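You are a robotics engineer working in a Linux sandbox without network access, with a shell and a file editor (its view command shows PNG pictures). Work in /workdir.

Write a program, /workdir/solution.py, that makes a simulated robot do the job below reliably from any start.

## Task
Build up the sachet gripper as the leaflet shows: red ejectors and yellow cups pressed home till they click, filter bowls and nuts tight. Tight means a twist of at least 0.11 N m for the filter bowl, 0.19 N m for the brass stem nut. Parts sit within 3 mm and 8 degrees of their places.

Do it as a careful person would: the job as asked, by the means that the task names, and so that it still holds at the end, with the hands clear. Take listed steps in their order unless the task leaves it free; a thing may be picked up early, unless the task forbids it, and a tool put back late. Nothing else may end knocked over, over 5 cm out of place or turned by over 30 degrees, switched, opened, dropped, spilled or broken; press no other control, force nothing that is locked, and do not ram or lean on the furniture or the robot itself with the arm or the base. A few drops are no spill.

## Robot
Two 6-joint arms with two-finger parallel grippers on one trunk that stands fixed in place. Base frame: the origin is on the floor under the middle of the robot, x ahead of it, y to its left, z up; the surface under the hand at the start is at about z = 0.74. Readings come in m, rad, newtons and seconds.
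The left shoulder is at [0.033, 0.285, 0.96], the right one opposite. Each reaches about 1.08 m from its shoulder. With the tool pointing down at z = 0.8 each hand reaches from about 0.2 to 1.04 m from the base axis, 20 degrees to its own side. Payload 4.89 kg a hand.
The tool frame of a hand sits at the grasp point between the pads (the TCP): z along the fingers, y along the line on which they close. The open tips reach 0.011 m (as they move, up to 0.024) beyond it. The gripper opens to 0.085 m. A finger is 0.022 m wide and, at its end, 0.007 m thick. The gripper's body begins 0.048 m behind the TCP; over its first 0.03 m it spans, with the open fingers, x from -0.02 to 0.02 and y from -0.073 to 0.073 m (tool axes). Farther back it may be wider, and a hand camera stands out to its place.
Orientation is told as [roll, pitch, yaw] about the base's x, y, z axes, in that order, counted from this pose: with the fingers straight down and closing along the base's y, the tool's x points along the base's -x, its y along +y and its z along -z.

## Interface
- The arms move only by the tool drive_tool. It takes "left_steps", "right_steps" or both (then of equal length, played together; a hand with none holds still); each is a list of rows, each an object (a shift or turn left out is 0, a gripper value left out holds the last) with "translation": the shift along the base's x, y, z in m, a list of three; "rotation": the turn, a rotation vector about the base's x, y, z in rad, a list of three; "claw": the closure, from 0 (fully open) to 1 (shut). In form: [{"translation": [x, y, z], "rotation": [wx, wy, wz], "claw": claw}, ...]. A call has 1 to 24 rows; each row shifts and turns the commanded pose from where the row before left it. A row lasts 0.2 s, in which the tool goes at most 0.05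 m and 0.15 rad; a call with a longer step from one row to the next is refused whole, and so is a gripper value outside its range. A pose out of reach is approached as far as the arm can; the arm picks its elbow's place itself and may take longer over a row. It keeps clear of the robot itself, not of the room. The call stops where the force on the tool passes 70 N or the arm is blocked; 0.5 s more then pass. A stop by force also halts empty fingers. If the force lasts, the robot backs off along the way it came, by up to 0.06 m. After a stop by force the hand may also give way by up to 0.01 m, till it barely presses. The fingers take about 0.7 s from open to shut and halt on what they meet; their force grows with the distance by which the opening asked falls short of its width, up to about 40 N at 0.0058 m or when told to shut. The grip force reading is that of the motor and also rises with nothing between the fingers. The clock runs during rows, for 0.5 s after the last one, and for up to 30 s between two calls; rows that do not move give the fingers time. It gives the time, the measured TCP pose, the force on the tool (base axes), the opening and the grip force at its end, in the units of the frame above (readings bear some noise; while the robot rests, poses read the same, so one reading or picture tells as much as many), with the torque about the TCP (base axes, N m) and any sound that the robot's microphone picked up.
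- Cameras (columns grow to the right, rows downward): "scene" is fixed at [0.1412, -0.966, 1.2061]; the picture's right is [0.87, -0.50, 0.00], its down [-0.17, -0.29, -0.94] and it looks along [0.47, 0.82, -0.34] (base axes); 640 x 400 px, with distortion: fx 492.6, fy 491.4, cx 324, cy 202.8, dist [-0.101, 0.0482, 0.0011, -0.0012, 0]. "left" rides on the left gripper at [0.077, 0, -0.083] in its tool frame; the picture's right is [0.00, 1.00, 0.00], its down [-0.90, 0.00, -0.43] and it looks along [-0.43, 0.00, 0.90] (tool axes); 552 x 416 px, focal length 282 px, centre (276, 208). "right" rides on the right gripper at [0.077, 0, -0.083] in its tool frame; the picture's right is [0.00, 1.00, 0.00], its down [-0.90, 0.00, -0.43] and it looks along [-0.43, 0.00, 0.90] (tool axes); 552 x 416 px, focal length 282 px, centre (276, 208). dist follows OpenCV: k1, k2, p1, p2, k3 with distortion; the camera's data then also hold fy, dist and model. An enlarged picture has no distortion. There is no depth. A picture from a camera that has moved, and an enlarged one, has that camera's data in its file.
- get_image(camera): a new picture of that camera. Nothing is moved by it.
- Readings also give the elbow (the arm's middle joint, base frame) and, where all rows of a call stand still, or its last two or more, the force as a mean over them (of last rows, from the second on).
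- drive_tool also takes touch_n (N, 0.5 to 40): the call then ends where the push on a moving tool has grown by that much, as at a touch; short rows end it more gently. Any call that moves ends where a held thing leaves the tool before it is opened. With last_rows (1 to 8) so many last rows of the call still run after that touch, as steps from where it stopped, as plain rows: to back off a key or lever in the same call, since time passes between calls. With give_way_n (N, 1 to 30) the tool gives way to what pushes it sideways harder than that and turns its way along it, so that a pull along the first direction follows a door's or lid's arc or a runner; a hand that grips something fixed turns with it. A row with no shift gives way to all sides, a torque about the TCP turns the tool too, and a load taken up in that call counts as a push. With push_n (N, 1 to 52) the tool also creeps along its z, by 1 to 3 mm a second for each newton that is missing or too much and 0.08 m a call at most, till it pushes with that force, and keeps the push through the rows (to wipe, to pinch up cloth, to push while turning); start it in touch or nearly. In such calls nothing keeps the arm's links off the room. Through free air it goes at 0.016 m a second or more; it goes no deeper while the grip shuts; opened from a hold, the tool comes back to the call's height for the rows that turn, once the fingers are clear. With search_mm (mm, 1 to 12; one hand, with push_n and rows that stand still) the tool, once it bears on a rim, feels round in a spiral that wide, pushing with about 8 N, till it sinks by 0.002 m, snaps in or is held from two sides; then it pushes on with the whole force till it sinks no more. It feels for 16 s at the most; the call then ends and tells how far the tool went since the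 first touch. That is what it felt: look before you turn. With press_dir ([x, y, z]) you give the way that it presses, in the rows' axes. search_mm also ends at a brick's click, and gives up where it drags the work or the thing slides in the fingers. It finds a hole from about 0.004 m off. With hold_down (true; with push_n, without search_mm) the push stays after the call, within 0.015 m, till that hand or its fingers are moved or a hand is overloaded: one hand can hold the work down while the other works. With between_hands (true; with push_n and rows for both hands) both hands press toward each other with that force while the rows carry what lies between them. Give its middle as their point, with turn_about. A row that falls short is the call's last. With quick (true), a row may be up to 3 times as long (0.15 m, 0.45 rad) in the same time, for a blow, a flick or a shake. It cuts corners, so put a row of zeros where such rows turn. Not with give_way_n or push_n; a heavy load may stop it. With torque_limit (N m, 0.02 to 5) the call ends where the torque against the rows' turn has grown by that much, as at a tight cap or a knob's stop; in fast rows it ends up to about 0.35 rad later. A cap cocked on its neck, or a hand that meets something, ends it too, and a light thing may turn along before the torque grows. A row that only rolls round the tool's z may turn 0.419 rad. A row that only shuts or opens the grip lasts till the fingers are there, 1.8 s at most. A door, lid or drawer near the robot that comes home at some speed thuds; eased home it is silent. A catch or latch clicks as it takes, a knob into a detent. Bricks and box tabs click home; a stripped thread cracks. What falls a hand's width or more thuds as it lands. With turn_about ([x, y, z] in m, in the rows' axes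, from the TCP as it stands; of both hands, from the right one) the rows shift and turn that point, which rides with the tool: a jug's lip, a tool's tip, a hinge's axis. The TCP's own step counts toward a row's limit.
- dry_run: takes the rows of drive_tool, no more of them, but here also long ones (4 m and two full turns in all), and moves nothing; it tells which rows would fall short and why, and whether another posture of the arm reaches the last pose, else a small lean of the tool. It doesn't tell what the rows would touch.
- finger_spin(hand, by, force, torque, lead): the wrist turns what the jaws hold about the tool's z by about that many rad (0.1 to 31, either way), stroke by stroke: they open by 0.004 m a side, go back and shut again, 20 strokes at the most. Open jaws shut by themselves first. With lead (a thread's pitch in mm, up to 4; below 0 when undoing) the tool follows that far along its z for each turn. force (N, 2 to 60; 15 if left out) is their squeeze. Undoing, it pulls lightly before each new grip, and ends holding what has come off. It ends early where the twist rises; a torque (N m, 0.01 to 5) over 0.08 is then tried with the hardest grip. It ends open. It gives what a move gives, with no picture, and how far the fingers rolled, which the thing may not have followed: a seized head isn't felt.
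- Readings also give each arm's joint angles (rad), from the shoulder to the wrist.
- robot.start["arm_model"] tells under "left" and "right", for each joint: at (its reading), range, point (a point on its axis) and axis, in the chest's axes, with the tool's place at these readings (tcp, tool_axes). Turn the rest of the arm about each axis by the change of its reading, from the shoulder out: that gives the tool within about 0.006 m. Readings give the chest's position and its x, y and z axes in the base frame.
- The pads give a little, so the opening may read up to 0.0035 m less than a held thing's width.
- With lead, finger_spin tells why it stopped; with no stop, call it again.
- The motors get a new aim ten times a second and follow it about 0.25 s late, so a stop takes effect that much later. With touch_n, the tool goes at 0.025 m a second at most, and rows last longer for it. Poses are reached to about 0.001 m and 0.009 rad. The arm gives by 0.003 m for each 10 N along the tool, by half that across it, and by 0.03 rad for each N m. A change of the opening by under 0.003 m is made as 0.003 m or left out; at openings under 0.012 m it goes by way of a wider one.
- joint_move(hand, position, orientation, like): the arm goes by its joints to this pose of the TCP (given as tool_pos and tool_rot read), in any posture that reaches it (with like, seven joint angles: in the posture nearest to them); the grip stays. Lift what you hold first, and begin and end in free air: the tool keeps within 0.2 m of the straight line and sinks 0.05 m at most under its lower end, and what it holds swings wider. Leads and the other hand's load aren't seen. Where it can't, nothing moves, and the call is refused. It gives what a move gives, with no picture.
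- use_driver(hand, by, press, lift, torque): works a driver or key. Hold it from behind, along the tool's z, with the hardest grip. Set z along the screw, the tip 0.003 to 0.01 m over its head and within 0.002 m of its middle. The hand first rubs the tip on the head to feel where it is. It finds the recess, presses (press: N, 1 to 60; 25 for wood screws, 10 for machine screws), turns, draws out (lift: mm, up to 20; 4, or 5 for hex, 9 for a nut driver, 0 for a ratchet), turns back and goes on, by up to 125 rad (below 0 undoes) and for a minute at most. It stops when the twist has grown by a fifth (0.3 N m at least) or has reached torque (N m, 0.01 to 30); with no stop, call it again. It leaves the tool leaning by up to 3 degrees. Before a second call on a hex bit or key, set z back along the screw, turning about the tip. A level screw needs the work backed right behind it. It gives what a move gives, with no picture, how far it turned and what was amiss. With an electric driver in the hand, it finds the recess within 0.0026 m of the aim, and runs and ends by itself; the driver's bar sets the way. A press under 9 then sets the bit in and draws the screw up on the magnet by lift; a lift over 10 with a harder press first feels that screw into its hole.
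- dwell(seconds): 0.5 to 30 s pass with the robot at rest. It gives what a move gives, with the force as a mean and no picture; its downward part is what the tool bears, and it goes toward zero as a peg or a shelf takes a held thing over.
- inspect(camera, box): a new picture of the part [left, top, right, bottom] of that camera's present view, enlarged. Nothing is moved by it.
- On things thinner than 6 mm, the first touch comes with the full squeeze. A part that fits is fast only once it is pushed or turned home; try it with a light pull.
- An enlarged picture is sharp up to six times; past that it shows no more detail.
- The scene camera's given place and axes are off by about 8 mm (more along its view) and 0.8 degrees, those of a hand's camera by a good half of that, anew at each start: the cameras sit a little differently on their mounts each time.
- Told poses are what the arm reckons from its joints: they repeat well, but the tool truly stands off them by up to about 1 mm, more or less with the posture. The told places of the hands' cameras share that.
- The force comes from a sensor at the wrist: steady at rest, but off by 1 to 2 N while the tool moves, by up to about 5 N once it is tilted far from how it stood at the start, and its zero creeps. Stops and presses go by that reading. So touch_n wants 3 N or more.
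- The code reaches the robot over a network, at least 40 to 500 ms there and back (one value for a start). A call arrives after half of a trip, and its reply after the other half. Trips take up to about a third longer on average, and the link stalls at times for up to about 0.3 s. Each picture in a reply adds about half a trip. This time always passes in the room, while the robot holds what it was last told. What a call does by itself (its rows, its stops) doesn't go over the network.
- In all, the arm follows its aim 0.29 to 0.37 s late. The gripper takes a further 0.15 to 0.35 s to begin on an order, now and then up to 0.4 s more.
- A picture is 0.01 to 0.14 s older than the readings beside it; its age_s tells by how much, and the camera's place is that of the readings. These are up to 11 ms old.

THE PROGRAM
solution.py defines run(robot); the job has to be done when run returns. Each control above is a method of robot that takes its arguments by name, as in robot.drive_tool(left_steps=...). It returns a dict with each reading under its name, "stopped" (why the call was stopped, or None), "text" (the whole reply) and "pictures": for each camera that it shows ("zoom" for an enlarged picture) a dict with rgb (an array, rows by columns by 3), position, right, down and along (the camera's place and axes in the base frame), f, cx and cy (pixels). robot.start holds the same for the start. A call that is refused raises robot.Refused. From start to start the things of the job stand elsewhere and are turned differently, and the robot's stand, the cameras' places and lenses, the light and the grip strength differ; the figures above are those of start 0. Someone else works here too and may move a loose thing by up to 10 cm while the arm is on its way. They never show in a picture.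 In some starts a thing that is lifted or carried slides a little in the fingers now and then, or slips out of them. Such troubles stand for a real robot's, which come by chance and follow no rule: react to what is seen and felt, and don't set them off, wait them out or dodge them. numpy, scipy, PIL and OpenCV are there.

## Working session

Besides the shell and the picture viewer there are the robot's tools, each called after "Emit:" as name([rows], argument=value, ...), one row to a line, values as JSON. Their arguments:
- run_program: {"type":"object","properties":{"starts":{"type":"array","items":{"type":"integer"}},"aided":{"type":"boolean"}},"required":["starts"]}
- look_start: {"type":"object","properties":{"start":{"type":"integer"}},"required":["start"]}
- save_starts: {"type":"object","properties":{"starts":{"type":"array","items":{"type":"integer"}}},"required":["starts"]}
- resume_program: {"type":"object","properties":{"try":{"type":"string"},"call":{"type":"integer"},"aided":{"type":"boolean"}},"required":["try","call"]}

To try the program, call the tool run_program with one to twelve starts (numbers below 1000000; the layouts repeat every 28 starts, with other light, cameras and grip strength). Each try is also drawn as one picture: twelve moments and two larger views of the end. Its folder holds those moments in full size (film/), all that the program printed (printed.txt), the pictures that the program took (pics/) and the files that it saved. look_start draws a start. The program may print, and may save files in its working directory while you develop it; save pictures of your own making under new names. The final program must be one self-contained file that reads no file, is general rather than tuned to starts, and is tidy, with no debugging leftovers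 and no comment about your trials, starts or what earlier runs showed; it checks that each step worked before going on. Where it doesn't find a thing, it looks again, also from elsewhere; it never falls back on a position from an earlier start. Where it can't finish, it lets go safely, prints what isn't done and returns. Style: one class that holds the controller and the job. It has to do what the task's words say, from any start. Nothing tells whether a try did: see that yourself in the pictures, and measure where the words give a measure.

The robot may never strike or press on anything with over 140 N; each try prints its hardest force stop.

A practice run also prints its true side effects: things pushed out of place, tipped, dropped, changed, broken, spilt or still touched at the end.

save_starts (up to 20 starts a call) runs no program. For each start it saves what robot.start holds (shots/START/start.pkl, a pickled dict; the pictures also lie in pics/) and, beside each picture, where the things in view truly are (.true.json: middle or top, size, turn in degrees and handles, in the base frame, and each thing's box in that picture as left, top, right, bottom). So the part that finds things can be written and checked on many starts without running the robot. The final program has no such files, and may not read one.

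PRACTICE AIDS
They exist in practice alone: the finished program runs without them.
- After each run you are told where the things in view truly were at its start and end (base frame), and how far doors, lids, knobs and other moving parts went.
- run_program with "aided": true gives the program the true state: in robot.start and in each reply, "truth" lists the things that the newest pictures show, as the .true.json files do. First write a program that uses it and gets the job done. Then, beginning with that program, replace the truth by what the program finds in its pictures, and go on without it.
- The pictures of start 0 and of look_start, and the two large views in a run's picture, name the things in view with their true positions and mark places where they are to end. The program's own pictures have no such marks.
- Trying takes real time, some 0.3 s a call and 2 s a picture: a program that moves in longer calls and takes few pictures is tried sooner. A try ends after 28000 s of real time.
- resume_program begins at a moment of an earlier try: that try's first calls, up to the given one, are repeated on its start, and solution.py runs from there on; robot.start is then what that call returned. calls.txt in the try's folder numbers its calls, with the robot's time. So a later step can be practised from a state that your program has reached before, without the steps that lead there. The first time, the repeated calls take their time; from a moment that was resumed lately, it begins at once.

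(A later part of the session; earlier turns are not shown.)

Emit:
run_program(starts=[85,87,90,91,94,97])

```text
start 85: the program ran to its end; ended at 1168 s after 524 calls; force stops 0; side effects: none; picture: runs/014_start85/film.png
truly, at the start (base frame, m): filter element middle [0.695, 0.238, 0.758], turned 68.0 degrees; spacer sleeve middle [0.292, 0.045, 0.751], turned -30.0 degrees; filter element middle [0.723, -0.07, 0.758], turned -7.0 degrees; spacer sleeve middle [0.422, -0.075, 0.751], turned -166.0 degrees; filter element middle [0.66, 0.314, 0.758], turned 133.0 degrees; spacer sleeve middle [0.549, 0.07, 0.751], turned 14.0 degrees; backing plate middle [0.436, -0.292, 0.756], turned -72.0 degrees; ejector cartridge middle [0.654, 0.101, 0.758], turned -64.0 degrees; filter bowl middle [0.444, 0.083, 0.765], turned -124.0 degrees; brass stem nut middle [0.692, -0.143, 0.747], turned -115.0 degrees; bellows cup middle [0.536, -0.468, 0.755], turned -105.0 degrees; ejector cartridge middle [0.279, 0.188, 0.758], turned 67.0 degrees; filter bowl middle [0.629, 0.153, 0.765], turned 17.0 degrees; brass stem nut middle [0.6, -0.254, 0.747], turned -75.0 degrees; bellows cup middle [0.635, 0.01, 0.755], turned 6.0 degrees; ejector cartridge middle [0.666, -0.098, 0.758], turned -164.0 degrees
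truly, at the end (base frame, m): filter element middle [0.57, -0.05, 0.813], turned 69.0 degrees; spacer sleeve middle [0.486, -0.051, 0.806], turned -21.0 degrees; filter element middle [0.57, -0.135, 0.813], turned -7.0 degrees; spacer sleeve middle [0.486, -0.135, 0.806], turned -147.0 degrees; filter element middle [0.57, 0.035, 0.813], turned 132.0 degrees; spacer sleeve middle [0.486, 0.034, 0.806], turned 76.0 degrees; backing plate middle [0.487, -0.05, 0.821], turned -90.0 degrees; ejector cartridge middle [0.528, 0.035, 0.797], turned -64.0 degrees; filter bowl middle [0.57, 0.035, 0.82], turned -133.0 degrees; brass stem nut middle [0.486, 0.035, 0.832], turned -130.0 degrees; bellows cup middle [0.486, -0.135, 0.856], turned -100.0 degrees; ejector cartridge middle [0.528, -0.05, 0.797], turned 86.0 degrees; filter bowl middle [0.57, -0.05, 0.82], turned 12.0 degrees; brass stem nut middle [0.486, -0.135, 0.832], turned -86.0 degrees; bellows cup middle [0.486, 0.035, 0.856], turned -3.0 degrees; filter bowl middle [0.57, -0.135, 0.82], turned 160.0 degrees
done 19

start 87: the program ran to its end; ended at 1074 s after 494 calls; force stops 0; side effects: none; picture: runs/014_start87/film.png
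truly, at the start (base frame, m): filter element middle [0.628, 0.32, 0.758], turned -40.0 degrees; spacer sleeve middle [0.719, 0.131, 0.751], turned -178.0 degrees; filter element middle [0.338, 0.296, 0.758], turned 0.0 degrees; spacer sleeve middle [0.439, -0.06, 0.751], turned 58.0 degrees; filter element middle [0.718, -0.075, 0.758], turned 61.0 degrees; spacer sleeve middle [0.359, -0.086, 0.751], turned -33.0 degrees; backing plate middle [0.465, -0.329, 0.756], turned -91.0 degrees; ejector cartridge middle [0.683, 0.125, 0.758], turned 18.0 degrees; filter bowl middle [0.303, 0.07, 0.765], turned -137.0 degrees; brass stem nut middle [0.247, -0.145, 0.747], turned -142.0 degrees; bellows cup middle [0.407, -0.144, 0.755], turned 40.0 degrees; ejector cartridge middle [0.607, 0.029, 0.758], turned -142.0 degrees; filter bowl middle [0.636, -0.057, 0.765], turned -86.0 degrees; brass stem nut middle [0.702, -0.385, 0.747], turned -96.0 degrees; bellows cup middle [0.573, -0.352, 0.755], turned 28.0 degrees; ejector cartridge middle [0.341, 0.005, 0.758], turned 6.0 degrees
truly, at the end (base frame, m): spacer sleeve middle [0.486, 0.035, 0.806], turned -157.0 degrees; backing plate middle [0.486, -0.05, 0.821], turned -90.0 degrees; brass stem nut middle [0.486, 0.035, 0.832], turned -162.0 degrees; bellows cup middle [0.486, 0.035, 0.856], turned -175.0 degrees; tie rod nut middle [0.453, -0.6, 0.751], turned -90.0 degrees; tie rod nut middle [0.453, -0.54, 0.751], turned -90.0 degrees; tie rod nut middle [0.518, -0.6, 0.751], turned -90.0 degrees; cylinder head middle [0.482, -0.69, 0.759], turned -90.0 degrees; tie rod nut middle [0.518, -0.54, 0.751], turned -90.0 degrees; cylinder barrel middle [0.598, -0.685, 0.78], turned -90.0 degrees; split seal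 middle [0.598, -0.55, 0.747], turned -90.0 degrees; plate rest middle [0.465, -0.329, 0.746], turned -91.0 degrees
done 19

start 90: the program ran to its end; ended at 1133 s after 539 calls; force stops 0; side effects: none; picture: runs/014_start90/film.png
truly, at the start (base frame, m): filter element middle [0.438, 0.061, 0.758], turned 116.0 degrees; spacer sleeve middle [0.508, -0.03, 0.751], turned -60.0 degrees; filter element middle [0.713, -0.154, 0.758], turned -60.0 degrees; spacer sleeve middle [0.577, -0.073, 0.751], turned -70.0 degrees; filter element middle [0.381, -0.017, 0.758], turned 140.0 degrees; spacer sleeve middle [0.751, -0.176, 0.751], turned -123.0 degrees; backing plate middle [0.484, -0.42, 0.756], turned -105.0 degrees; ejector cartridge middle [0.526, 0.159, 0.758], turned -11.0 degrees; filter bowl middle [0.47, -0.204, 0.765], turned 4.0 degrees; brass stem nut middle [0.443, -0.154, 0.747], turned -16.0 degrees; bellows cup middle [0.692, -0.2, 0.755], turned -65.0 degrees; ejector cartridge middle [0.672, -0.025, 0.758], turned 71.0 degrees; filter bowl middle [0.513, 0.226, 0.765], turned -106.0 degrees; brass stem nut middle [0.751, -0.339, 0.747], turned -7.0 degrees; bellows cup middle [0.592, -0.611, 0.755], turned 4.0 degrees; ejector cartridge middle [0.498, -0.278, 0.758], turned 68.0 degrees
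truly, at the end (base frame, m): filter element middle [0.62, -0.115, 0.813], turned 116.0 degrees; spacer sleeve middle [0.536, -0.2, 0.806], turned -131.0 degrees; filter element middle [0.62, -0.285, 0.813], turned -65.0 degrees; spacer sleeve middle [0.536, -0.115, 0.806], turned -9.0 degrees; filter element middle [0.62, -0.2, 0.813], turned 140.0 degrees; spacer sleeve middle [0.536, -0.285, 0.806], turned -123.0 degrees; backing plate middle [0.536, -0.2, 0.821], turned -90.0 degrees; ejector cartridge middle [0.578, -0.115, 0.797], turned -11.0 degrees; filter bowl middle [0.62, -0.285, 0.82], turned -9.0 degrees; brass stem nut middle [0.536, -0.115, 0.832], turned -36.0 degrees; bellows cup middle [0.536, -0.115, 0.856], turned -60.0 degrees; filter bowl middle [0.62, -0.115, 0.82], turned -121.0 degrees; brass stem nut middle [0.536, -0.2, 0.832], turned -28.0 degrees; bellows cup middle [0.536, -0.285, 0.856], turned 4.0 degrees; ejector cartridge middle [0.578, -0.285, 0.797], turned 68.0 degrees; filter bowl middle [0.62, -0.2, 0.82], turned 38.0 degrees
done 19

start 91: the program ran to its end; ended at 1506 s after 629 calls; force stops 0; side effects: none; picture: runs/014_start91/film.png
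truly, at the start (base frame, m): filter element middle [0.625, -0.112, 0.758], turned -114.0 degrees; spacer sleeve middle [0.66, 0.142, 0.751], turned 30.0 degrees; filter element middle [0.503, -0.028, 0.758], turned -148.0 degrees; spacer sleeve middle [0.562, -0.007, 0.751], turned -48.0 degrees; filter element middle [0.694, 0.061, 0.758], turned -164.0 degrees; spacer sleeve middle [0.63, 0.002, 0.751], turned -134.0 degrees; backing plate middle [0.437, -0.411, 0.756], turned -67.0 degrees; ejector cartridge middle [0.412, -0.101, 0.758], turned -158.0 degrees; filter bowl middle [0.724, 0.106, 0.765], turned -64.0 degrees; brass stem nut middle [0.713, -0.193, 0.747], turned -35.0 degrees; bellows cup middle [0.62, -0.344, 0.755], turned -40.0 degrees; ejector cartridge middle [0.637, -0.249, 0.758], turned -173.0 degrees; filter bowl middle [0.611, -0.072, 0.765], turned -78.0 degrees; brass stem nut middle [0.5, -0.273, 0.747], turned -98.0 degrees; bellows cup middle [0.668, -0.403, 0.755], turned -173.0 degrees; ejector cartridge middle [0.706, -0.115, 0.758], turned -24.0 degrees
truly, at the end (base frame, m): filter element middle [0.57, -0.235, 0.813], turned -113.0 degrees; spacer sleeve middle [0.486, -0.066, 0.806], turned 30.0 degrees; filter element middle [0.57, -0.151, 0.813], turned -148.0 degrees; spacer sleeve middle [0.486, -0.15, 0.806], turned 2.0 degrees; filter element middle [0.57, -0.065, 0.813], turned -164.0 degrees; spacer sleeve middle [0.486, -0.235, 0.806], turned -154.0 degrees; backing plate middle [0.486, -0.15, 0.821], turned -90.0 degrees; ejector cartridge middle [0.528, -0.065, 0.797], turned -162.0 degrees; filter bowl middle [0.57, -0.065, 0.82], turned -67.0 degrees; brass stem nut middle [0.486, -0.065, 0.832], turned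 -46.0 degrees; bellows cup middle [0.62, -0.344, 0.755], turned -40.0 degrees; ejector cartridge middle [0.528, -0.235, 0.797], turned -158.0 degrees; filter bowl middle [0.57, -0.235, 0.82], turned -74.0 degrees; brass stem nut middle [0.5, -0.273, 0.747], turned -98.0 degrees; bellows cup middle [0.668, -0.403, 0.755], turned -173.0 degrees; ejector cartridge middle [0.528, -0.15, 0.797], turned -29.0 degrees
Stopped: a stem nut could not be fitted. Not fitted: 2 x stem nut, 3 x cup
done 14

start 94: the program ran to its end; ended at 1126 s after 516 calls; force stops 0; side effects: none; picture: runs/014_start94/film.png
truly, at the start (base frame, m): filter element middle [0.73, 0.302, 0.758], turned -139.0 degrees; spacer sleeve middle [0.504, 0.023, 0.751], turned -74.0 degrees; filter element middle [0.723, 0.184, 0.758], turned 166.0 degrees; spacer sleeve middle [0.68, -0.133, 0.751], turned 99.0 degrees; filter element middle [0.727, 0.064, 0.758], turned -58.0 degrees; spacer sleeve middle [0.837, 0.225, 0.751], turned 72.0 degrees; backing plate middle [0.501, -0.304, 0.756], turned -95.0 degrees; ejector cartridge middle [0.591, 0.319, 0.758], turned 1.0 degrees; filter bowl middle [0.455, 0.228, 0.765], turned 4.0 degrees; brass stem nut middle [0.677, -0.399, 0.747], turned -82.0 degrees; bellows cup middle [0.657, -0.188, 0.755], turned -42.0 degrees; ejector cartridge middle [0.645, 0.022, 0.758], turned 154.0 degrees; filter bowl middle [0.481, 0.133, 0.765], turned -76.0 degrees; brass stem nut middle [0.467, -0.101, 0.747], turned -93.0 degrees; bellows cup middle [0.769, -0.165, 0.755], turned 6.0 degrees; ejector cartridge middle [0.405, -0.044, 0.758], turned 129.0 degrees
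truly, at the end (base frame, m): filter element middle [0.62, -0.016, 0.813], turned -134.0 degrees; spacer sleeve middle [0.536, -0.015, 0.806], turned -41.0 degrees; filter element middle [0.62, -0.1, 0.813], turned 161.0 degrees; spacer sleeve middle [0.536, -0.186, 0.806], turned 129.0 degrees; spacer sleeve middle [0.536, -0.101, 0.806], turned -28.0 degrees; backing plate middle [0.535, -0.1, 0.821], turned -90.0 degrees; ejector cartridge middle [0.578, -0.015, 0.797], turned -5.0 degrees; filter bowl middle [0.62, -0.015, 0.82], turned 5.0 degrees; brass stem nut middle [0.536, -0.1, 0.832], turned -96.0 degrees; bellows cup middle [0.536, -0.185, 0.856], turned -75.0 degrees; ejector cartridge middle [0.578, -0.1, 0.797], turned 121.0 degrees; filter bowl middle [0.62, -0.1, 0.82], turned -69.0 degrees; brass stem nut middle [0.536, -0.015, 0.832], turned -109.0 degrees; bellows cup middle [0.536, -0.015, 0.856], turned 3.0 degrees; ejector cartridge middle [0.578, -0.185, 0.797], turned 143.0 degrees; filter bowl middle [0.62, -0.185, 0.82], turned -121.0 degrees
done 19

start 97: the program ran to its end; ended at 1219 s after 563 calls; force stops 0; side effects: none; picture: runs/014_start97/film.png
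truly, at the start (base frame, m): filter element middle [0.703, 0.058, 0.758], turned -155.0 degrees; spacer sleeve middle [0.386, -0.083, 0.751], turned -117.0 degrees; filter element middle [0.415, -0.271, 0.758], turned -43.0 degrees; spacer sleeve middle [0.651, 0.038, 0.751], turned -113.0 degrees; filter element middle [0.62, -0.052, 0.758], turned -172.0 degrees; spacer sleeve middle [0.689, 0.145, 0.751], turned 99.0 degrees; backing plate middle [0.529, -0.413, 0.756], turned -91.0 degrees; ejector cartridge middle [0.4, 0.195, 0.758], turned -91.0 degrees; filter bowl middle [0.408, -0.024, 0.765], turned -176.0 degrees; brass stem nut middle [0.606, -0.386, 0.747], turned -161.0 degrees; bellows cup middle [0.672, -0.026, 0.755], turned -116.0 degrees; ejector cartridge middle [0.599, -0.09, 0.758], turned -119.0 degrees; filter bowl middle [0.641, -0.14, 0.765], turned 4.0 degrees; brass stem nut middle [0.641, -0.522, 0.747], turned 118.0 degrees; bellows cup middle [0.425, -0.226, 0.755], turned -168.0 degrees; ejector cartridge middle [0.653, -0.077, 0.758], turned 112.0 degrees
truly, at the end (base frame, m): filter element middle [0.57, -0.115, 0.813], turned -149.0 degrees; spacer sleeve middle [0.486, -0.285, 0.806], turned -127.0 degrees; filter element middle [0.57, -0.285, 0.813], turned -37.0 degrees; spacer sleeve middle [0.486, -0.2, 0.806], turned -133.0 degrees; filter element middle [0.57, -0.2, 0.813], turned -167.0 degrees; spacer sleeve middle [0.486, -0.116, 0.806], turned 100.0 degrees; backing plate middle [0.486, -0.2, 0.821], turned -90.0 degrees; ejector cartridge middle [0.528, -0.115, 0.797], turned -95.0 degrees; filter bowl middle [0.57, -0.285, 0.82], turned -174.0 degrees; brass stem nut middle [0.486, -0.2, 0.832], turned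 168.0 degrees; bellows cup middle [0.486, -0.115, 0.856], turned -107.0 degrees; ejector cartridge middle [0.528, -0.2, 0.797], turned -121.0 degrees; filter bowl middle [0.57, -0.2, 0.82], turned 9.0 degrees; brass stem nut middle [0.486, -0.285, 0.832], turned 97.0 degrees; bellows cup middle [0.486, -0.2, 0.856], turned -163.0 degrees; ejector cartridge middle [0.528, -0.285, 0.797], turned 157.0 degrees
done 19
```

```bash
cd /workdir; cat > lg.sh <<'E'
#!/bin/bash
# unusual events of runs
for d in runs/$1*; do echo "== $d"; grep -v "^\[[0-9]* [0-9]*s\]   \. " $d/log.txt | grep -v "\] look \|\] stroke \|\] snap True\|\] fitted \|\] enter .* -0\.0\|\] enter .* -\?0\.000\|\] enter .* 0\.0$\|\] mount\|\] leaflet\|\] loose\|pitch=0.0 lean=None" | cut -c1-${2:-200}; done
E
chmod +x lg.sh; ./lg.sh 014
```

```text
== runs/014_start85
[90 139s] enter ejector 0.0021
[127 209s] enter filter element 0.0087
[143 240s] enter filter element 0.009
[173 298s] enter filter bowl 0.0042
[175 307s] enter filter bowl 0.0031
[177 316s] enter filter bowl 0.0032
[178 320s] rest {kind=filter bowl foot=[0.6519 0.108  0.7401] doubt=False sure=0.0} -0.0 0.0
[255 504s] enter filter bowl 0.0017
[284 580s] enter spacer sleeve 0.0371
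[305 628s] grasp right {kind=spacer sleeve foot=[0.5502 0.0711 0.74  ] doubt=False sure=1.0} {cost=4.3261 yaw=-1.5708 pitch=-0.4 lean=-0.4 gap=0.038}
[312 646s] rest {kind=spacer sleeve foot=[0.628 0.132 0.74 ] doubt=False sure=0.0} -1.5708 -0.4
[330 684s] enter spacer sleeve 0.0372
[524 1168s] real 1613
== runs/014_start87
[458 996s] grasp right {kind=cup foot=[ 0.6032 -0.1472  0.74  ] doubt=False sure=0.858} {cost=4.4225 yaw=2.9671 pitch=-0.2 lean=-0.2 gap=0.046}
[465 1013s] rest {kind=cup foot=[ 0.604 -0.228  0.74 ] doubt=False sure=0.0} 2.7489 -0.2
[494 1074s] real 1449
== runs/014_start90
[97 146s] grasp left {kind=ejector foot=[ 0.4979 -0.2777  0.74  ] doubt=False sure=1.0} {cost=4.1389 yaw=-0.0 pitch=-0.2 lean=-0.2 gap=0.034}
[103 160s] rest {kind=ejector foot=[ 0.4119 -0.2761  0.7401] doubt=False sure=0.0} -0.0 -0.2
[138 227s] enter filter element 0.0091
[172 294s] enter filter element 0.0083
[188 327s] enter filter bowl 0.0029
[220 408s] enter filter bowl 0.0012
[252 485s] enter filter bowl 0.0028
[285 565s] locate spacer sleeve 1.9388 0.912 -0.9972
[291 575s] locate spacer sleeve 2.2916 0.932 -0.9958
[291 575s] examined {kind=spacer sleeve foot=[ 0.4368 -0.0311  0.74  ] doubt=False sure=1.0} [0. 0. 1.]
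[323 642s] grasp right {kind=spacer sleeve foot=[ 0.5771 -0.0731  0.74  ] doubt=False sure=1.0} {cost=3.6485 yaw=-1.5708 pitch=-0.2 lean=-0.2 gap=0.038}
[329 656s] rest {kind=spacer sleeve foot=[ 0.484  -0.0119  0.7401] doubt=False sure=0.0} -1.5708 -0.2
[539 1133s] real 1536
== runs/014_start91
[146 261s] grasp right {kind=filter element foot=[ 0.5027 -0.0277  0.74  ] doubt=False sure=0.8333} {cost=4.04 yaw=-1.5708 pitch=-0.4 lean=-0.4 gap=0.03}
[152 277s] rest {kind=filter element foot=[0.46  0.036 0.74 ] doubt=False sure=0.0} -1.5708 -0.4
[170 316s] enter filter element 0.009
[182 334s] locate filter bowl 1.6938 0.7873 -1.0553
[182 334s] examined {kind=filter bowl foot=[ 0.679  -0.0671  0.74  ] doubt=False sure=1.0} [0. 0. 1.]
[281 576s] enter spacer sleeve 0.0379
[409 964s] locate stem nut 1.0462 0.9958 -0.9949
[409 964s] examined {kind=stem nut foot=[ 0.4858 -0.2354  0.8295] doubt=False sure=1.0} [0. 0. 1.]
[426 996s] locate stem nut 1.0541 0.9991 -0.9951
[426 996s] examined {kind=stem nut foot=[ 0.4858 -0.235   0.8293] doubt=False sure=1.0} [0. 0. 1.]
[445 1044s] locate stem nut 1.0619 0.9975 -0.9967
[445 1044s] examined {kind=stem nut foot=[ 0.4857 -0.2352  0.8294] doubt=False sure=1.0} [0. 0. 1.]
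[464 1090s] locate stem nut 1.0421 0.9933 -0.9916
[464 1090s] examined {kind=stem nut foot=[ 0.4857 -0.2355  0.8299] doubt=False sure=1.0} [0. 0. 1.]
[483 1138s] locate stem nut 1.0452 0.983 -0.9767
[483 1138s] examined {kind=stem nut foot=[ 0.4853 -0.2353  0.8297] doubt=False sure=1.0} [0. 0. 1.]
[502 1186s] locate stem nut 1.0492 0.9969 -0.992
[502 1186s] examined {kind=stem nut foot=[ 0.4855 -0.2354  0.8293] doubt=False sure=1.0} [0. 0. 1.]
[521 1232s] locate stem nut 1.0372 0.9955 -0.9953
[521 1232s] examined {kind=stem nut foot=[ 0.4858 -0.2355  0.8297] doubt=False sure=1.0} [0. 0. 1.]
[540 1278s] locate stem nut 1.0415 0.9964 -0.9894
[540 1278s] examined {kind=stem nut foot=[ 0.4859 -0.2355  0.8298] doubt=False sure=1.0} [0. 0. 1.]
[559 1325s] locate stem nut 1.0555 0.9983 -0.9922
[559 1325s] examined {kind=stem nut foot=[ 0.4858 -0.2354  0.8294] doubt=False sure=1.0} [0. 0. 1.]
[578 1373s] locate stem nut 1.047 0.9971 -0.9967
[578 1373s] examined {kind=stem nut foot=[ 0.4858 -0.2356  0.8295] doubt=False sure=1.0} [0. 0. 1.]
[597 1422s] locate stem nut 1.0441 0.9985 -0.9966
[597 1422s] examined {kind=stem nut foot=[ 0.4858 -0.2352  0.8293] doubt=False sure=1.0} [0. 0. 1.]
[616 1468s] locate stem nut 1.0299 0.9959 -0.9859
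[616 1468s] examined {kind=stem nut foot=[ 0.4856 -0.2353  0.8298] doubt=False sure=1.0} [0. 0. 1.]
[629 1506s] real 1940
== runs/014_start94
[97 158s] grasp left {kind=ejector foot=[0.6458 0.0229 0.74  ] doubt=False sure=1.0} {cost=3.9401 yaw=-2.0944 pitch=-0.2 lean=-0.2 gap=0.034}
[103 172s] rest {kind=ejector foot=[ 0.724  -0.0119  0.74  ] doubt=False sure=0.0} -1.9635 -0.2
[289 568s] grasp left {kind=spacer sleeve foot=[0.5039 0.0236 0.74  ] doubt=False sure=1.0} {cost=3.6403 yaw=-1.0472 pitch=-0.2 lean=-0.2 gap=0.038}
[295 582s] rest {kind=spacer sleeve foot=[0.46 0.06 0.74] doubt=False sure=0.0} -1.1781 -0.2
[484 1058s] grasp right {kind=cup foot=[ 0.6576 -0.1884  0.74  ] doubt=False sure=0.8889} {cost=4.5919 yaw=2.7925 pitch=-0.4 lean=-0.4 gap=0.046}
[490 1073s] rest {kind=cup foot=[ 0.7    -0.2519  0.7401] doubt=False sure=0.0} 2.3562 -0.4
[516 1126s] real 1536
== runs/014_start97
[90 145s] enter ejector 0.0018
[100 165s] grasp left {kind=ejector foot=[ 0.5987 -0.0894  0.74  ] doubt=False sure=1.0} {cost=4.5129 yaw=-2.7925 pitch=0.0 lean=0.0 gap=0.034}
[107 181s] rest {kind=ejector foot=[ 0.6519 -0.228   0.7401] doubt=False sure=0.0} -2.7489 0.0
[156 271s] enter filter element 0.0093
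[242 464s] locate filter bowl 1.79 0.8489 -1.0959
[242 464s] examined {kind=filter bowl foot=[ 0.4074 -0.0238  0.74  ] doubt=False sure=1.0} [0. 0. 1.]
[278 550s] locate spacer sleeve 2.2201 0.9101 -0.987
[278 550s] examined {kind=spacer sleeve foot=[0.6512 0.0382 0.74  ] doubt=False sure=1.0} [0. 0. 1.]
[304 604s] enter spacer sleeve 0.0116
[421 910s] grasp right {kind=stem nut foot=[ 0.5869 -0.3199  0.74  ] doubt=False sure=0.9583} {cost=5.2049 yaw=1.5708 pitch=-0.4 lean=-0.4 gap=0.044}
[428 926s] dropped 
[433 933s] guesses 76 {kind=stem nut foot=[ 0.5807 -0.329   0.74  ] doubt=True sure=1.0} {kind=stem nut foot=[ 0.5799 -0.3289  0.746 ] doubt=True sure=0.8288}
[439 944s] locate stem nut 1.6902 0.8859 -0.9948
[439 944s] examined {kind=stem nut foot=[ 0.5811 -0.3291  0.74  ] doubt=False sure=1.0} [0. 0. 1.]
[441 950s] grasp right {kind=stem nut foot=[ 0.5811 -0.3291  0.74  ] doubt=False sure=1.0} {cost=4.409 yaw=1.5708 pitch=-0.2 lean=-0.2 gap=0.044}
[447 964s] dropped 
[452 971s] guesses 82 {kind=stem nut foot=[ 0.5806 -0.3294  0.74  ] doubt=True sure=1.0} {kind=stem nut foot=[ 0.5797 -0.3294  0.746 ] doubt=True sure=0.836}
[458 982s] locate stem nut 1.6896 0.8904 -0.9944
[458 982s] examined {kind=stem nut foot=[ 0.581  -0.3291  0.74  ] doubt=False sure=1.0} [0. 0. 1.]
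[460 988s] grasp right {kind=stem nut foot=[ 0.581  -0.3291  0.74  ] doubt=False sure=1.0} {cost=4.4092 yaw=1.5708 pitch=-0.2 lean=-0.2 gap=0.044}
[466 1004s] rest {kind=stem nut foot=[ 0.628 -0.372  0.74 ] doubt=False sure=0.0} 1.5708 -0.2
[563 1219s] real 1675
```

```bash
cd /workdir; awk -F'[][ ]' '$2>=385 && $2<=432' runs/014_start91/log.txt | cut -c1-300
```

```text
[385 826s]   . r n=14 {'torque_limit': 0.08} p=[0.4859, -0.2351, 0.8593] r=[-0.005, 0.004, -2.73] F=[-0.6, 0.5, -2.4] Mz=-0.02 g=0.0248/9.4 
[385 833s] stroke 11.4 37.7
[386 833s]   . r n=15  p=[0.4856, -0.2345, 0.8615] r=[-0.003, 0.002, 2.967] F=[-0.3, 1.0, 0.0] Mz=-0.02 g=0.0343/0.0 
[387 837s]   . r n=2  p=[0.4849, -0.235, 0.8595] r=[-0.001, 0.004, 2.965] F=[-0.6, 0.5, 3.1] Mz=-0.03 g=0.0252/8.9 
[388 840s]   . r n=14 {'torque_limit': 0.08} p=[0.4852, -0.2354, 0.858] r=[0.0, 0.0, -2.731] F=[-0.2, 0.8, -0.2] Mz=0.03 g=0.0248/8.6 
[388 846s] stroke 17.1 37.7
[389 846s]   . r n=15  p=[0.4853, -0.2354, 0.8582] r=[0.002, 0.0, 2.967] F=[0.2, -0.2, 0.4] Mz=0.0 g=0.0343/0.0 
[390 850s]   . r n=2  p=[0.4854, -0.2352, 0.8583] r=[0.002, 0.0, 2.965] F=[-0.1, 0.2, 0.4] Mz=-0.01 g=0.0248/9.7 
[391 852s]   . r n=14 {'torque_limit': 0.08} p=[0.4855, -0.2352, 0.8567] r=[0.0, 0.0, -2.731] F=[0.2, 0.4, -1.4] Mz=0.0 g=0.0248/9.3 
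[391 858s] stroke 22.8 37.7
[392 858s]   . r n=15  p=[0.4856, -0.2352, 0.8588] r=[0.002, -0.003, 2.967] F=[-0.2, 0.4, 0.5] Mz=0.0 g=0.0343/0.1 
[393 862s]   . r n=2  p=[0.4855, -0.2351, 0.8571] r=[-0.002, 0.004, 2.967] F=[-0.7, -0.2, 3.0] Mz=-0.01 g=0.0248/9.0 
[394 864s]   . r n=14 {'torque_limit': 0.08} p=[0.4855, -0.2351, 0.8559] r=[-0.002, 0.003, -2.739] F=[2.9, -2.1, 0.3] Mz=0.03 g=0.0248/8.7 
[394 868s] stroke 28.51 37.7
[395 868s]   . r n=15  p=[0.4852, -0.2344, 0.8557] r=[-0.002, 0.002, 2.972] F=[-0.1, 0.0, 0.5] Mz=0.0 g=0.0343/0.0 
[396 873s]   . r n=2  p=[0.4857, -0.2352, 0.8551] r=[-0.002, 0.002, 2.964] F=[0.5, 0.3, 0.7] Mz=-0.02 g=0.0248/9.2 
[397 875s]   . r n=14 {'torque_limit': 0.08} p=[0.4853, -0.2352, 0.8547] r=[-0.002, 0.0, 0.288] F=[0.1, 0.5, 1.3] Mz=-0.02 g=0.0248/9.1 stopped in row 8 (right hand): the torque grew by the amount asked; the commanded pose is now the measured one
[397 878s] stroke 31.19 37.7
[398 878s]   . r n=0 {'hand': 'right', 'by': -31, 'lead': -1.5} p=[0.4862, -0.2357, 0.8594] r=[-0.01, -0.011, 2.735] F=[0.1, 0.5, 0.5] Mz=0.0 g=0.0379/0.0 fingers rolled: -15.01; strokes: 6
[399 947s]   . r n=1  p=[0.4862, -0.2357, 0.8595] r=[-0.01, -0.011, 2.735] F=[0.0, 0.4, 0.6] Mz=0.0 g=0.0248/32.9 
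[400 949s]   . r n=2 {'touch_n': 15} p=[0.4861, -0.2356, 0.8606] r=[-0.01, -0.012, 2.735] F=[-1.3, 0.6, 2.3] Mz=-0.02 g=0.0248/33.3 stopped in row 1 (right hand): the force on the tool changed by as much as was asked; the commanded pose now lies on the row's line, as far along as the tool got
[401 950s]   . r n=1  p=[0.4861, -0.2355, 0.8595] r=[-0.01, -0.012, 2.735] F=[0.3, 0.8, 0.5] Mz=0.01 g=0.0348/0.1 
[402 951s]   . r n=2  p=[0.4857, -0.2356, 0.9153] r=[0.0, 0.003, 2.735] F=[-0.2, 0.5, 0.0] Mz=-0.02 g=0.0348/0.1 
[403 953s]   . r n=1  p=[0.4857, -0.2356, 0.9447] r=[0.0, 0.003, 2.735] F=[0.3, 0.4, 0.2] Mz=-0.01 g=0.0348/0.1 
[404 954s]   . r n=5  p=[0.5169, -0.2861, 0.9453] r=[-0.004, -0.007, 2.113] F=[0.1, 0.6, -0.1] Mz=0.01 g=0.0852/0.1 
[406 956s]   . r n=15  p=[0.4253, -0.2425, 0.9451] r=[0.005, 0.004, 0.122] F=[-0.4, 0.3, -0.2] Mz=-0.02 g=0.0852/0.0 
[408 960s]   . r n=15  p=[0.5032, -0.1782, 0.9452] r=[-0.005, -0.004, -1.883] F=[-0.2, -0.2, 0.7] Mz=-0.01 g=0.0852/0.1 
[409 964s] locate stem nut 1.0462 0.9958 -0.9949
[409 964s] examined {kind=stem nut foot=[ 0.4858 -0.2354  0.8295] doubt=False sure=1.0} [0. 0. 1.]
[410 964s]   . r n=2  p=[0.4863, -0.2354, 0.9249] r=[0.005, 0.003, -1.92] F=[0.1, 0.6, 0.4] Mz=0.0 g=0.0852/0.1 
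[411 972s] grasp right {kind=stem nut foot=[ 0.4858 -0.2354  0.8295] doubt=False sure=1.0} {cost=0.0 yaw=-1.9199 pitch=0.0 lean=None gap=0.044}
[412 972s]   . r n=1  p=[0.4856, -0.2357, 0.9158] r=[-0.007, -0.001, -1.92] F=[0.4, -0.2, 0.7] Mz=0.01 g=0.0449/0.2 
[413 974s]   . r n=1 {'touch_n': 8} p=[0.4854, -0.2348, 0.8791] r=[0.003, 0.002, -1.92] F=[-0.2, 0.6, 0.4] Mz=0.02 g=0.0444/0.1 
[414 977s] look v74 {kind=stem nut foot=[ 0.4854 -0.235   0.8295] quality=0.759 shown=0.3996 cover=0.8001 spill=0.0} [-0.0004  0.0004  0.    ]
[415 977s]   . r n=3 {'touch_n': 6} p=[0.4856, -0.2351, 0.8581] r=[0.003, 0.002, -1.92] F=[0.4, 0.8, 0.7] Mz=0.0 g=0.0444/0.1 
[416 979s]   . r n=1  p=[0.4855, -0.2351, 0.8581] r=[0.003, 0.002, -1.92] F=[0.2, 1.3, 0.9] Mz=0.02 g=0.026/33.1 
[417 980s]   . r n=2 {'touch_n': 15} p=[0.4856, -0.2352, 0.8588] r=[0.002, 0.002, -1.918] F=[0.0, 1.0, 1.4] Mz=0.05 g=0.026/33.1 stopped in row 1 (right hand): the force on the tool changed by as much as was asked; the commanded pose now lies on the row's line, as far along as the tool got
[418 982s]   . r n=1  p=[0.4856, -0.2352, 0.8588] r=[0.002, 0.002, -1.918] F=[0.5, 1.4, 0.7] Mz=0.01 g=0.0355/0.1 
[419 983s]   . r n=2  p=[0.4852, -0.2354, 0.9142] r=[0.001, -0.004, -1.918] F=[0.0, 0.4, 0.1] Mz=0.01 g=0.036/0.1 
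[420 984s]   . r n=1  p=[0.4856, -0.2352, 0.9457] r=[-0.002, 0.0, -1.918] F=[0.1, 0.4, 0.5] Mz=0.02 g=0.036/0.2 
[421 986s]   . r n=2  p=[0.5041, -0.1778, 0.9446] r=[0.002, 0.002, -1.887] F=[-0.2, -0.3, 0.6] Mz=-0.01 g=0.0848/0.0 
[423 987s]   . r n=15  p=[0.426, -0.2432, 0.9452] r=[0.004, -0.002, 0.121] F=[0.7, 0.6, -0.2] Mz=-0.01 g=0.0848/0.0 
[425 992s]   . r n=15  p=[0.5161, -0.2863, 0.945] r=[-0.004, 0.0, 2.115] F=[-0.4, 0.5, 0.4] Mz=0.02 g=0.0848/0.0 
[426 996s] locate stem nut 1.0541 0.9991 -0.9951
[426 996s] examined {kind=stem nut foot=[ 0.4858 -0.235   0.8293] doubt=False sure=1.0} [0. 0. 1.]
[427 996s]   . r n=22  p=[0.3997, -0.6006, 1.0509] r=[0.003, -0.002, -0.799] F=[-0.7, 0.5, 0.0] Mz=0.02 g=0.0848/0.0 
[428 1008s]   . l n=18  p=[0.4869, -0.2347, 0.9249] r=[0.0, 0.0, 0.871] F=[0.3, -0.7, 0.2] Mz=-0.04 g=0.0852/0.0 
[429 1013s] grasp left {kind=stem nut foot=[ 0.4858 -0.235   0.8293] doubt=False sure=1.0} {cost=0.0002 yaw=0.8727 pitch=0.0 lean=None gap=0.044}
[430 1013s]   . l n=1  p=[0.4853, -0.2359, 0.9149] r=[0.0, 0.0, 0.871] F=[0.2, -0.7, 0.6] Mz=-0.02 g=0.0444/0.1 
[431 1017s]   . l n=1 {'touch_n': 8} p=[0.4859, -0.2347, 0.8798] r=[0.0, 0.0, 0.871] F=[-0.3, -1.5, 0.9] Mz=-0.02 g=0.0444/0.0 
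[432 1019s] look v79 {kind=stem nut foot=[ 0.486  -0.2346  0.8293] quality=0.5854 shown=0.3991 cover=0.7351 spill=0.0} [0.0002 0.0004 0.    ]
```

```bash
cd /workdir; awk -F'[][ ]' '$2>=421 && $2<=449' runs/014_start97/log.txt | grep -v "g=0.08" | cut -c1-300;  awk -F'[][ ]' '$2>=163 && $2<=182' runs/014_start85/log.txt | cut -c1-330
```

```text
[421 910s] grasp right {kind=stem nut foot=[ 0.5869 -0.3199  0.74  ] doubt=False sure=0.9583} {cost=5.2049 yaw=1.5708 pitch=-0.4 lean=-0.4 gap=0.044}
[422 910s]   . r n=3  p=[0.5866, -0.3577, 0.9153] r=[-0.007, -0.396, 1.571] F=[0.8, 2.0, -0.2] Mz=0.02 g=0.0444/0.1 
[423 914s]   . r n=2 {'touch_n': 8} p=[0.5866, -0.3582, 0.8278] r=[0.003, -0.406, 1.567] F=[1.1, 1.8, -0.5] Mz=0.04 g=0.0444/0.1 
[424 918s] look v75 {kind=stem nut foot=[ 0.5867 -0.3196  0.74  ] quality=1.0 shown=1 cover=0.9084 spill=0.0} [-0.0003  0.0003  0.    ]
[425 918s]   . r n=7 {'touch_n': 6} p=[0.5864, -0.3323, 0.768] r=[0.005, -0.396, 1.576] F=[1.5, 1.9, 0.0] Mz=0.07 g=0.0444/0.1 
[426 921s]   . r n=1  p=[0.5864, -0.3325, 0.7681] r=[0.005, -0.398, 1.576] F=[1.2, 1.9, 0.3] Mz=0.07 g=0.026/39.6 
[427 923s]   . r n=4 {'touch_n': 10} p=[0.5825, -0.3417, 0.7698] r=[-0.005, -0.396, 1.57] F=[1.3, 1.6, -1.3] Mz=0.04 g=0.026/39.7 
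[428 924s]   . r n=6  p=[0.5826, -0.3418, 0.8547] r=[-0.002, -0.4, 1.576] F=[0.7, 1.9, -0.5] Mz=0.0 g=0.0/22.2 stopped in row 4 (right hand): the held thing left the tool; the commanded pose is now the measured one
[428 926s] dropped 
[429 926s]   . r n=1  p=[0.5827, -0.3419, 0.8543] r=[0.0, -0.403, 1.576] F=[1.1, 1.9, -0.5] Mz=0.03 g=0.036/0.0 
[430 927s]   . r n=2  p=[0.5827, -0.3418, 0.9153] r=[-0.002, -0.392, 1.574] F=[1.2, 1.6, -1.4] Mz=0.02 g=0.036/0.0 
[431 928s]   . r n=1  p=[0.5823, -0.3418, 0.9495] r=[-0.004, -0.403, 1.576] F=[0.5, 1.6, -0.8] Mz=-0.01 g=0.036/0.1 
[433 933s] guesses 76 {kind=stem nut foot=[ 0.5807 -0.329   0.74  ] doubt=True sure=1.0} {kind=stem nut foot=[ 0.5799 -0.3289  0.746 ] doubt=True sure=0.8288}
[439 944s] locate stem nut 1.6902 0.8859 -0.9948
[439 944s] examined {kind=stem nut foot=[ 0.5811 -0.3291  0.74  ] doubt=False sure=1.0} [0. 0. 1.]
[441 950s] grasp right {kind=stem nut foot=[ 0.5811 -0.3291  0.74  ] doubt=False sure=1.0} {cost=4.409 yaw=1.5708 pitch=-0.2 lean=-0.2 gap=0.044}
[442 950s]   . r n=2  p=[0.5812, -0.35, 0.9157] r=[0.0, -0.201, 1.571] F=[0.7, 1.4, -0.4] Mz=-0.02 g=0.044/0.0 
[443 954s]   . r n=2 {'touch_n': 8} p=[0.5807, -0.3497, 0.8293] r=[0.0, -0.201, 1.571] F=[1.2, 0.9, 0.0] Mz=0.0 g=0.044/0.2 
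[444 958s] look v81 {kind=stem nut foot=[ 0.5805 -0.3287  0.74  ] quality=1.0 shown=1 cover=0.9227 spill=0.0} [-0.0005  0.0004  0.    ]
[445 958s]   . r n=7 {'touch_n': 6} p=[0.5808, -0.3361, 0.767] r=[0.0, -0.201, 1.571] F=[1.6, 1.1, 0.0] Mz=0.03 g=0.044/0.0 
[446 961s]   . r n=1  p=[0.5808, -0.3362, 0.7672] r=[0.0, -0.201, 1.571] F=[1.8, 1.0, 0.2] Mz=0.03 g=0.0252/39.8 
[447 963s]   . r n=6  p=[0.581, -0.3358, 0.8885] r=[-0.003, -0.199, 1.571] F=[0.8, 1.6, -0.7] Mz=-0.01 g=0.0/29.5 stopped in row 5 (right hand): the held thing left the tool; the commanded pose is now the measured one
[447 964s] dropped 
[448 964s]   . r n=1  p=[0.5809, -0.3358, 0.8885] r=[0.0, -0.2, 1.571] F=[1.4, 1.4, -0.1] Mz=0.0 g=0.0349/0.0 
[449 966s]   . r n=1  p=[0.5804, -0.336, 0.9149] r=[-0.002, -0.199, 1.571] F=[1.5, 1.3, -0.6] Mz=0.01 g=0.0349/0.0 
[163 277s]   . l n=5  p=[0.6294, 0.1541, 0.9245] r=[0.0, 0.006, -0.002] F=[0.2, -0.6, -0.1] Mz=0.02 g=0.085/0.1 
[164 279s] grasp left {kind=filter bowl foot=[0.6283 0.1534 0.74  ] doubt=False sure=1.0} {cost=0.0003 yaw=-0.0 pitch=0.0 lean=None gap=0.047}
[165 279s]   . l n=1  p=[0.6286, 0.1528, 0.9152] r=[0.002, 0.006, -0.002] F=[0.3, -1.0, 0.2] Mz=0.03 g=0.0472/0.1 
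[166 282s]   . l n=2 {'touch_n': 8} p=[0.628, 0.153, 0.8252] r=[-0.002, -0.005, -0.002] F=[0.2, -0.7, 0.4] Mz=0.01 g=0.0472/0.0 
[167 286s] look v40 {kind=filter bowl foot=[0.628  0.1532 0.74  ] quality=0.9917 shown=1 cover=0.9237 spill=0.002} [-0.0003 -0.0002  0.    ]
[168 286s]   . l n=3 {'touch_n': 6} p=[0.6282, 0.1536, 0.797] r=[-0.002, -0.005, -0.002] F=[0.0, -0.8, 0.1] Mz=0.04 g=0.0472/0.0 
[169 288s]   . l n=1  p=[0.6281, 0.1536, 0.7972] r=[-0.002, -0.005, -0.002] F=[-0.2, -1.1, 0.5] Mz=0.04 g=0.0289/36.1 
[170 290s]   . l n=5  p=[0.6277, 0.1536, 0.9418] r=[0.002, 0.005, -0.002] F=[0.6, -0.7, -1.0] Mz=0.02 g=0.0289/35.3 
[171 292s]   . l n=3  p=[0.5695, 0.035, 0.942] r=[0.0, -0.002, 0.0] F=[0.3, -0.7, -0.9] Mz=0.02 g=0.0285/36.0 
[172 293s]   . l n=2 {'touch_n': 5} p=[0.57, 0.0353, 0.8935] r=[-0.001, -0.002, 0.0] F=[0.6, -0.8, 0.0] Mz=0.0 g=0.0285/36.4 
[173 296s]   . l n=8 {'touch_n': 4} p=[0.57, 0.0349, 0.8624] r=[-0.001, -0.002, 0.0] F=[-0.5, -0.3, 0.1] Mz=0.0 g=0.0285/35.6 stopped in row 8 (left hand): the force on the tool changed by as much as was asked; the commanded pose now lies on the row's line, as far along as the tool got
[173 298s] enter filter bowl 0.0042
[174 298s]   . l n=3 {'push_n': 9, 'search_mm': 3} p=[0.5697, 0.0332, 0.8618] r=[0.023, -0.007, 0.01] F=[-0.4, 0.5, 0.4] Mz=0.02 g=0.0285/35.3 the left tool went since the first touch: [-0.0006, -0.0018, 0.0002]; stopped in row 3 (left hand): it sank and bears again, or is held from two sides; the commanded pose is now the measu
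[175 306s]   . l n=2 {'touch_n': 4} p=[0.5699, 0.0341, 0.8613] r=[0.007, -0.004, 0.011] F=[-0.9, 1.7, 0.7] Mz=0.02 g=0.0285/35.7 stopped in row 2 (left hand): the force on the tool changed by as much as was asked; the commanded pose now lies on the row's line, as far along as the tool got
[175 307s] enter filter bowl 0.0031
[176 307s]   . l n=3 {'push_n': 9, 'search_mm': 5} p=[0.5662, 0.0369, 0.8619] r=[-0.024, -0.023, 0.003] F=[0.2, -1.6, 1.1] Mz=0.02 g=0.0285/36.3 the left tool went since the first touch: [-0.0037, 0.0025, 0.0006]; stopped in row 3 (left hand): it sank and bears again, or is held from two sides; the commanded pose is now the meas
[177 315s]   . l n=2 {'touch_n': 4} p=[0.5672, 0.036, 0.8614] r=[-0.016, -0.016, 0.003] F=[1.6, -2.5, -1.1] Mz=0.02 g=0.0285/35.5 stopped in row 2 (left hand): the force on the tool changed by as much as was asked; the commanded pose now lies on the row's line, as far along as the tool got
[177 316s] enter filter bowl 0.0032
[178 316s]   . l n=3 {'touch_n': 15} p=[0.5666, 0.0368, 0.9424] r=[0.017, 0.003, 0.004] F=[-0.1, -0.9, -0.5] Mz=0.01 g=0.0285/36.0 
[178 320s] rest {kind=filter bowl foot=[0.6519 0.108  0.7401] doubt=False sure=0.0} -0.0 0.0
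[179 320s]   . l n=3  p=[0.6522, 0.1082, 0.9423] r=[0.0, 0.003, 0.004] F=[0.0, -1.2, -0.4] Mz=0.02 g=0.0285/35.4 
[180 323s]   . l n=3 {'touch_n': 6} p=[0.6525, 0.1077, 0.8052] r=[0.004, -0.002, -0.004] F=[0.1, -1.2, 0.5] Mz=0.04 g=0.0285/35.5 
[181 329s]   . l n=7 {'touch_n': 3.5} p=[0.6527, 0.1077, 0.8004] r=[0.004, -0.002, -0.004] F=[0.4, -0.9, 0.8] Mz=0.03 g=0.0285/35.5 stopped in row 5 (left hand): the force on the tool changed by as much as was asked; the commanded pose now lies on the row's line, as far along as the tool got
[182 331s]   . l n=1  p=[0.6526, 0.1077, 0.8003] r=[0.004, -0.002, -0.004] F=[0.2, -0.7, 0.6] Mz=0.03 g=0.0394/0.0 
```

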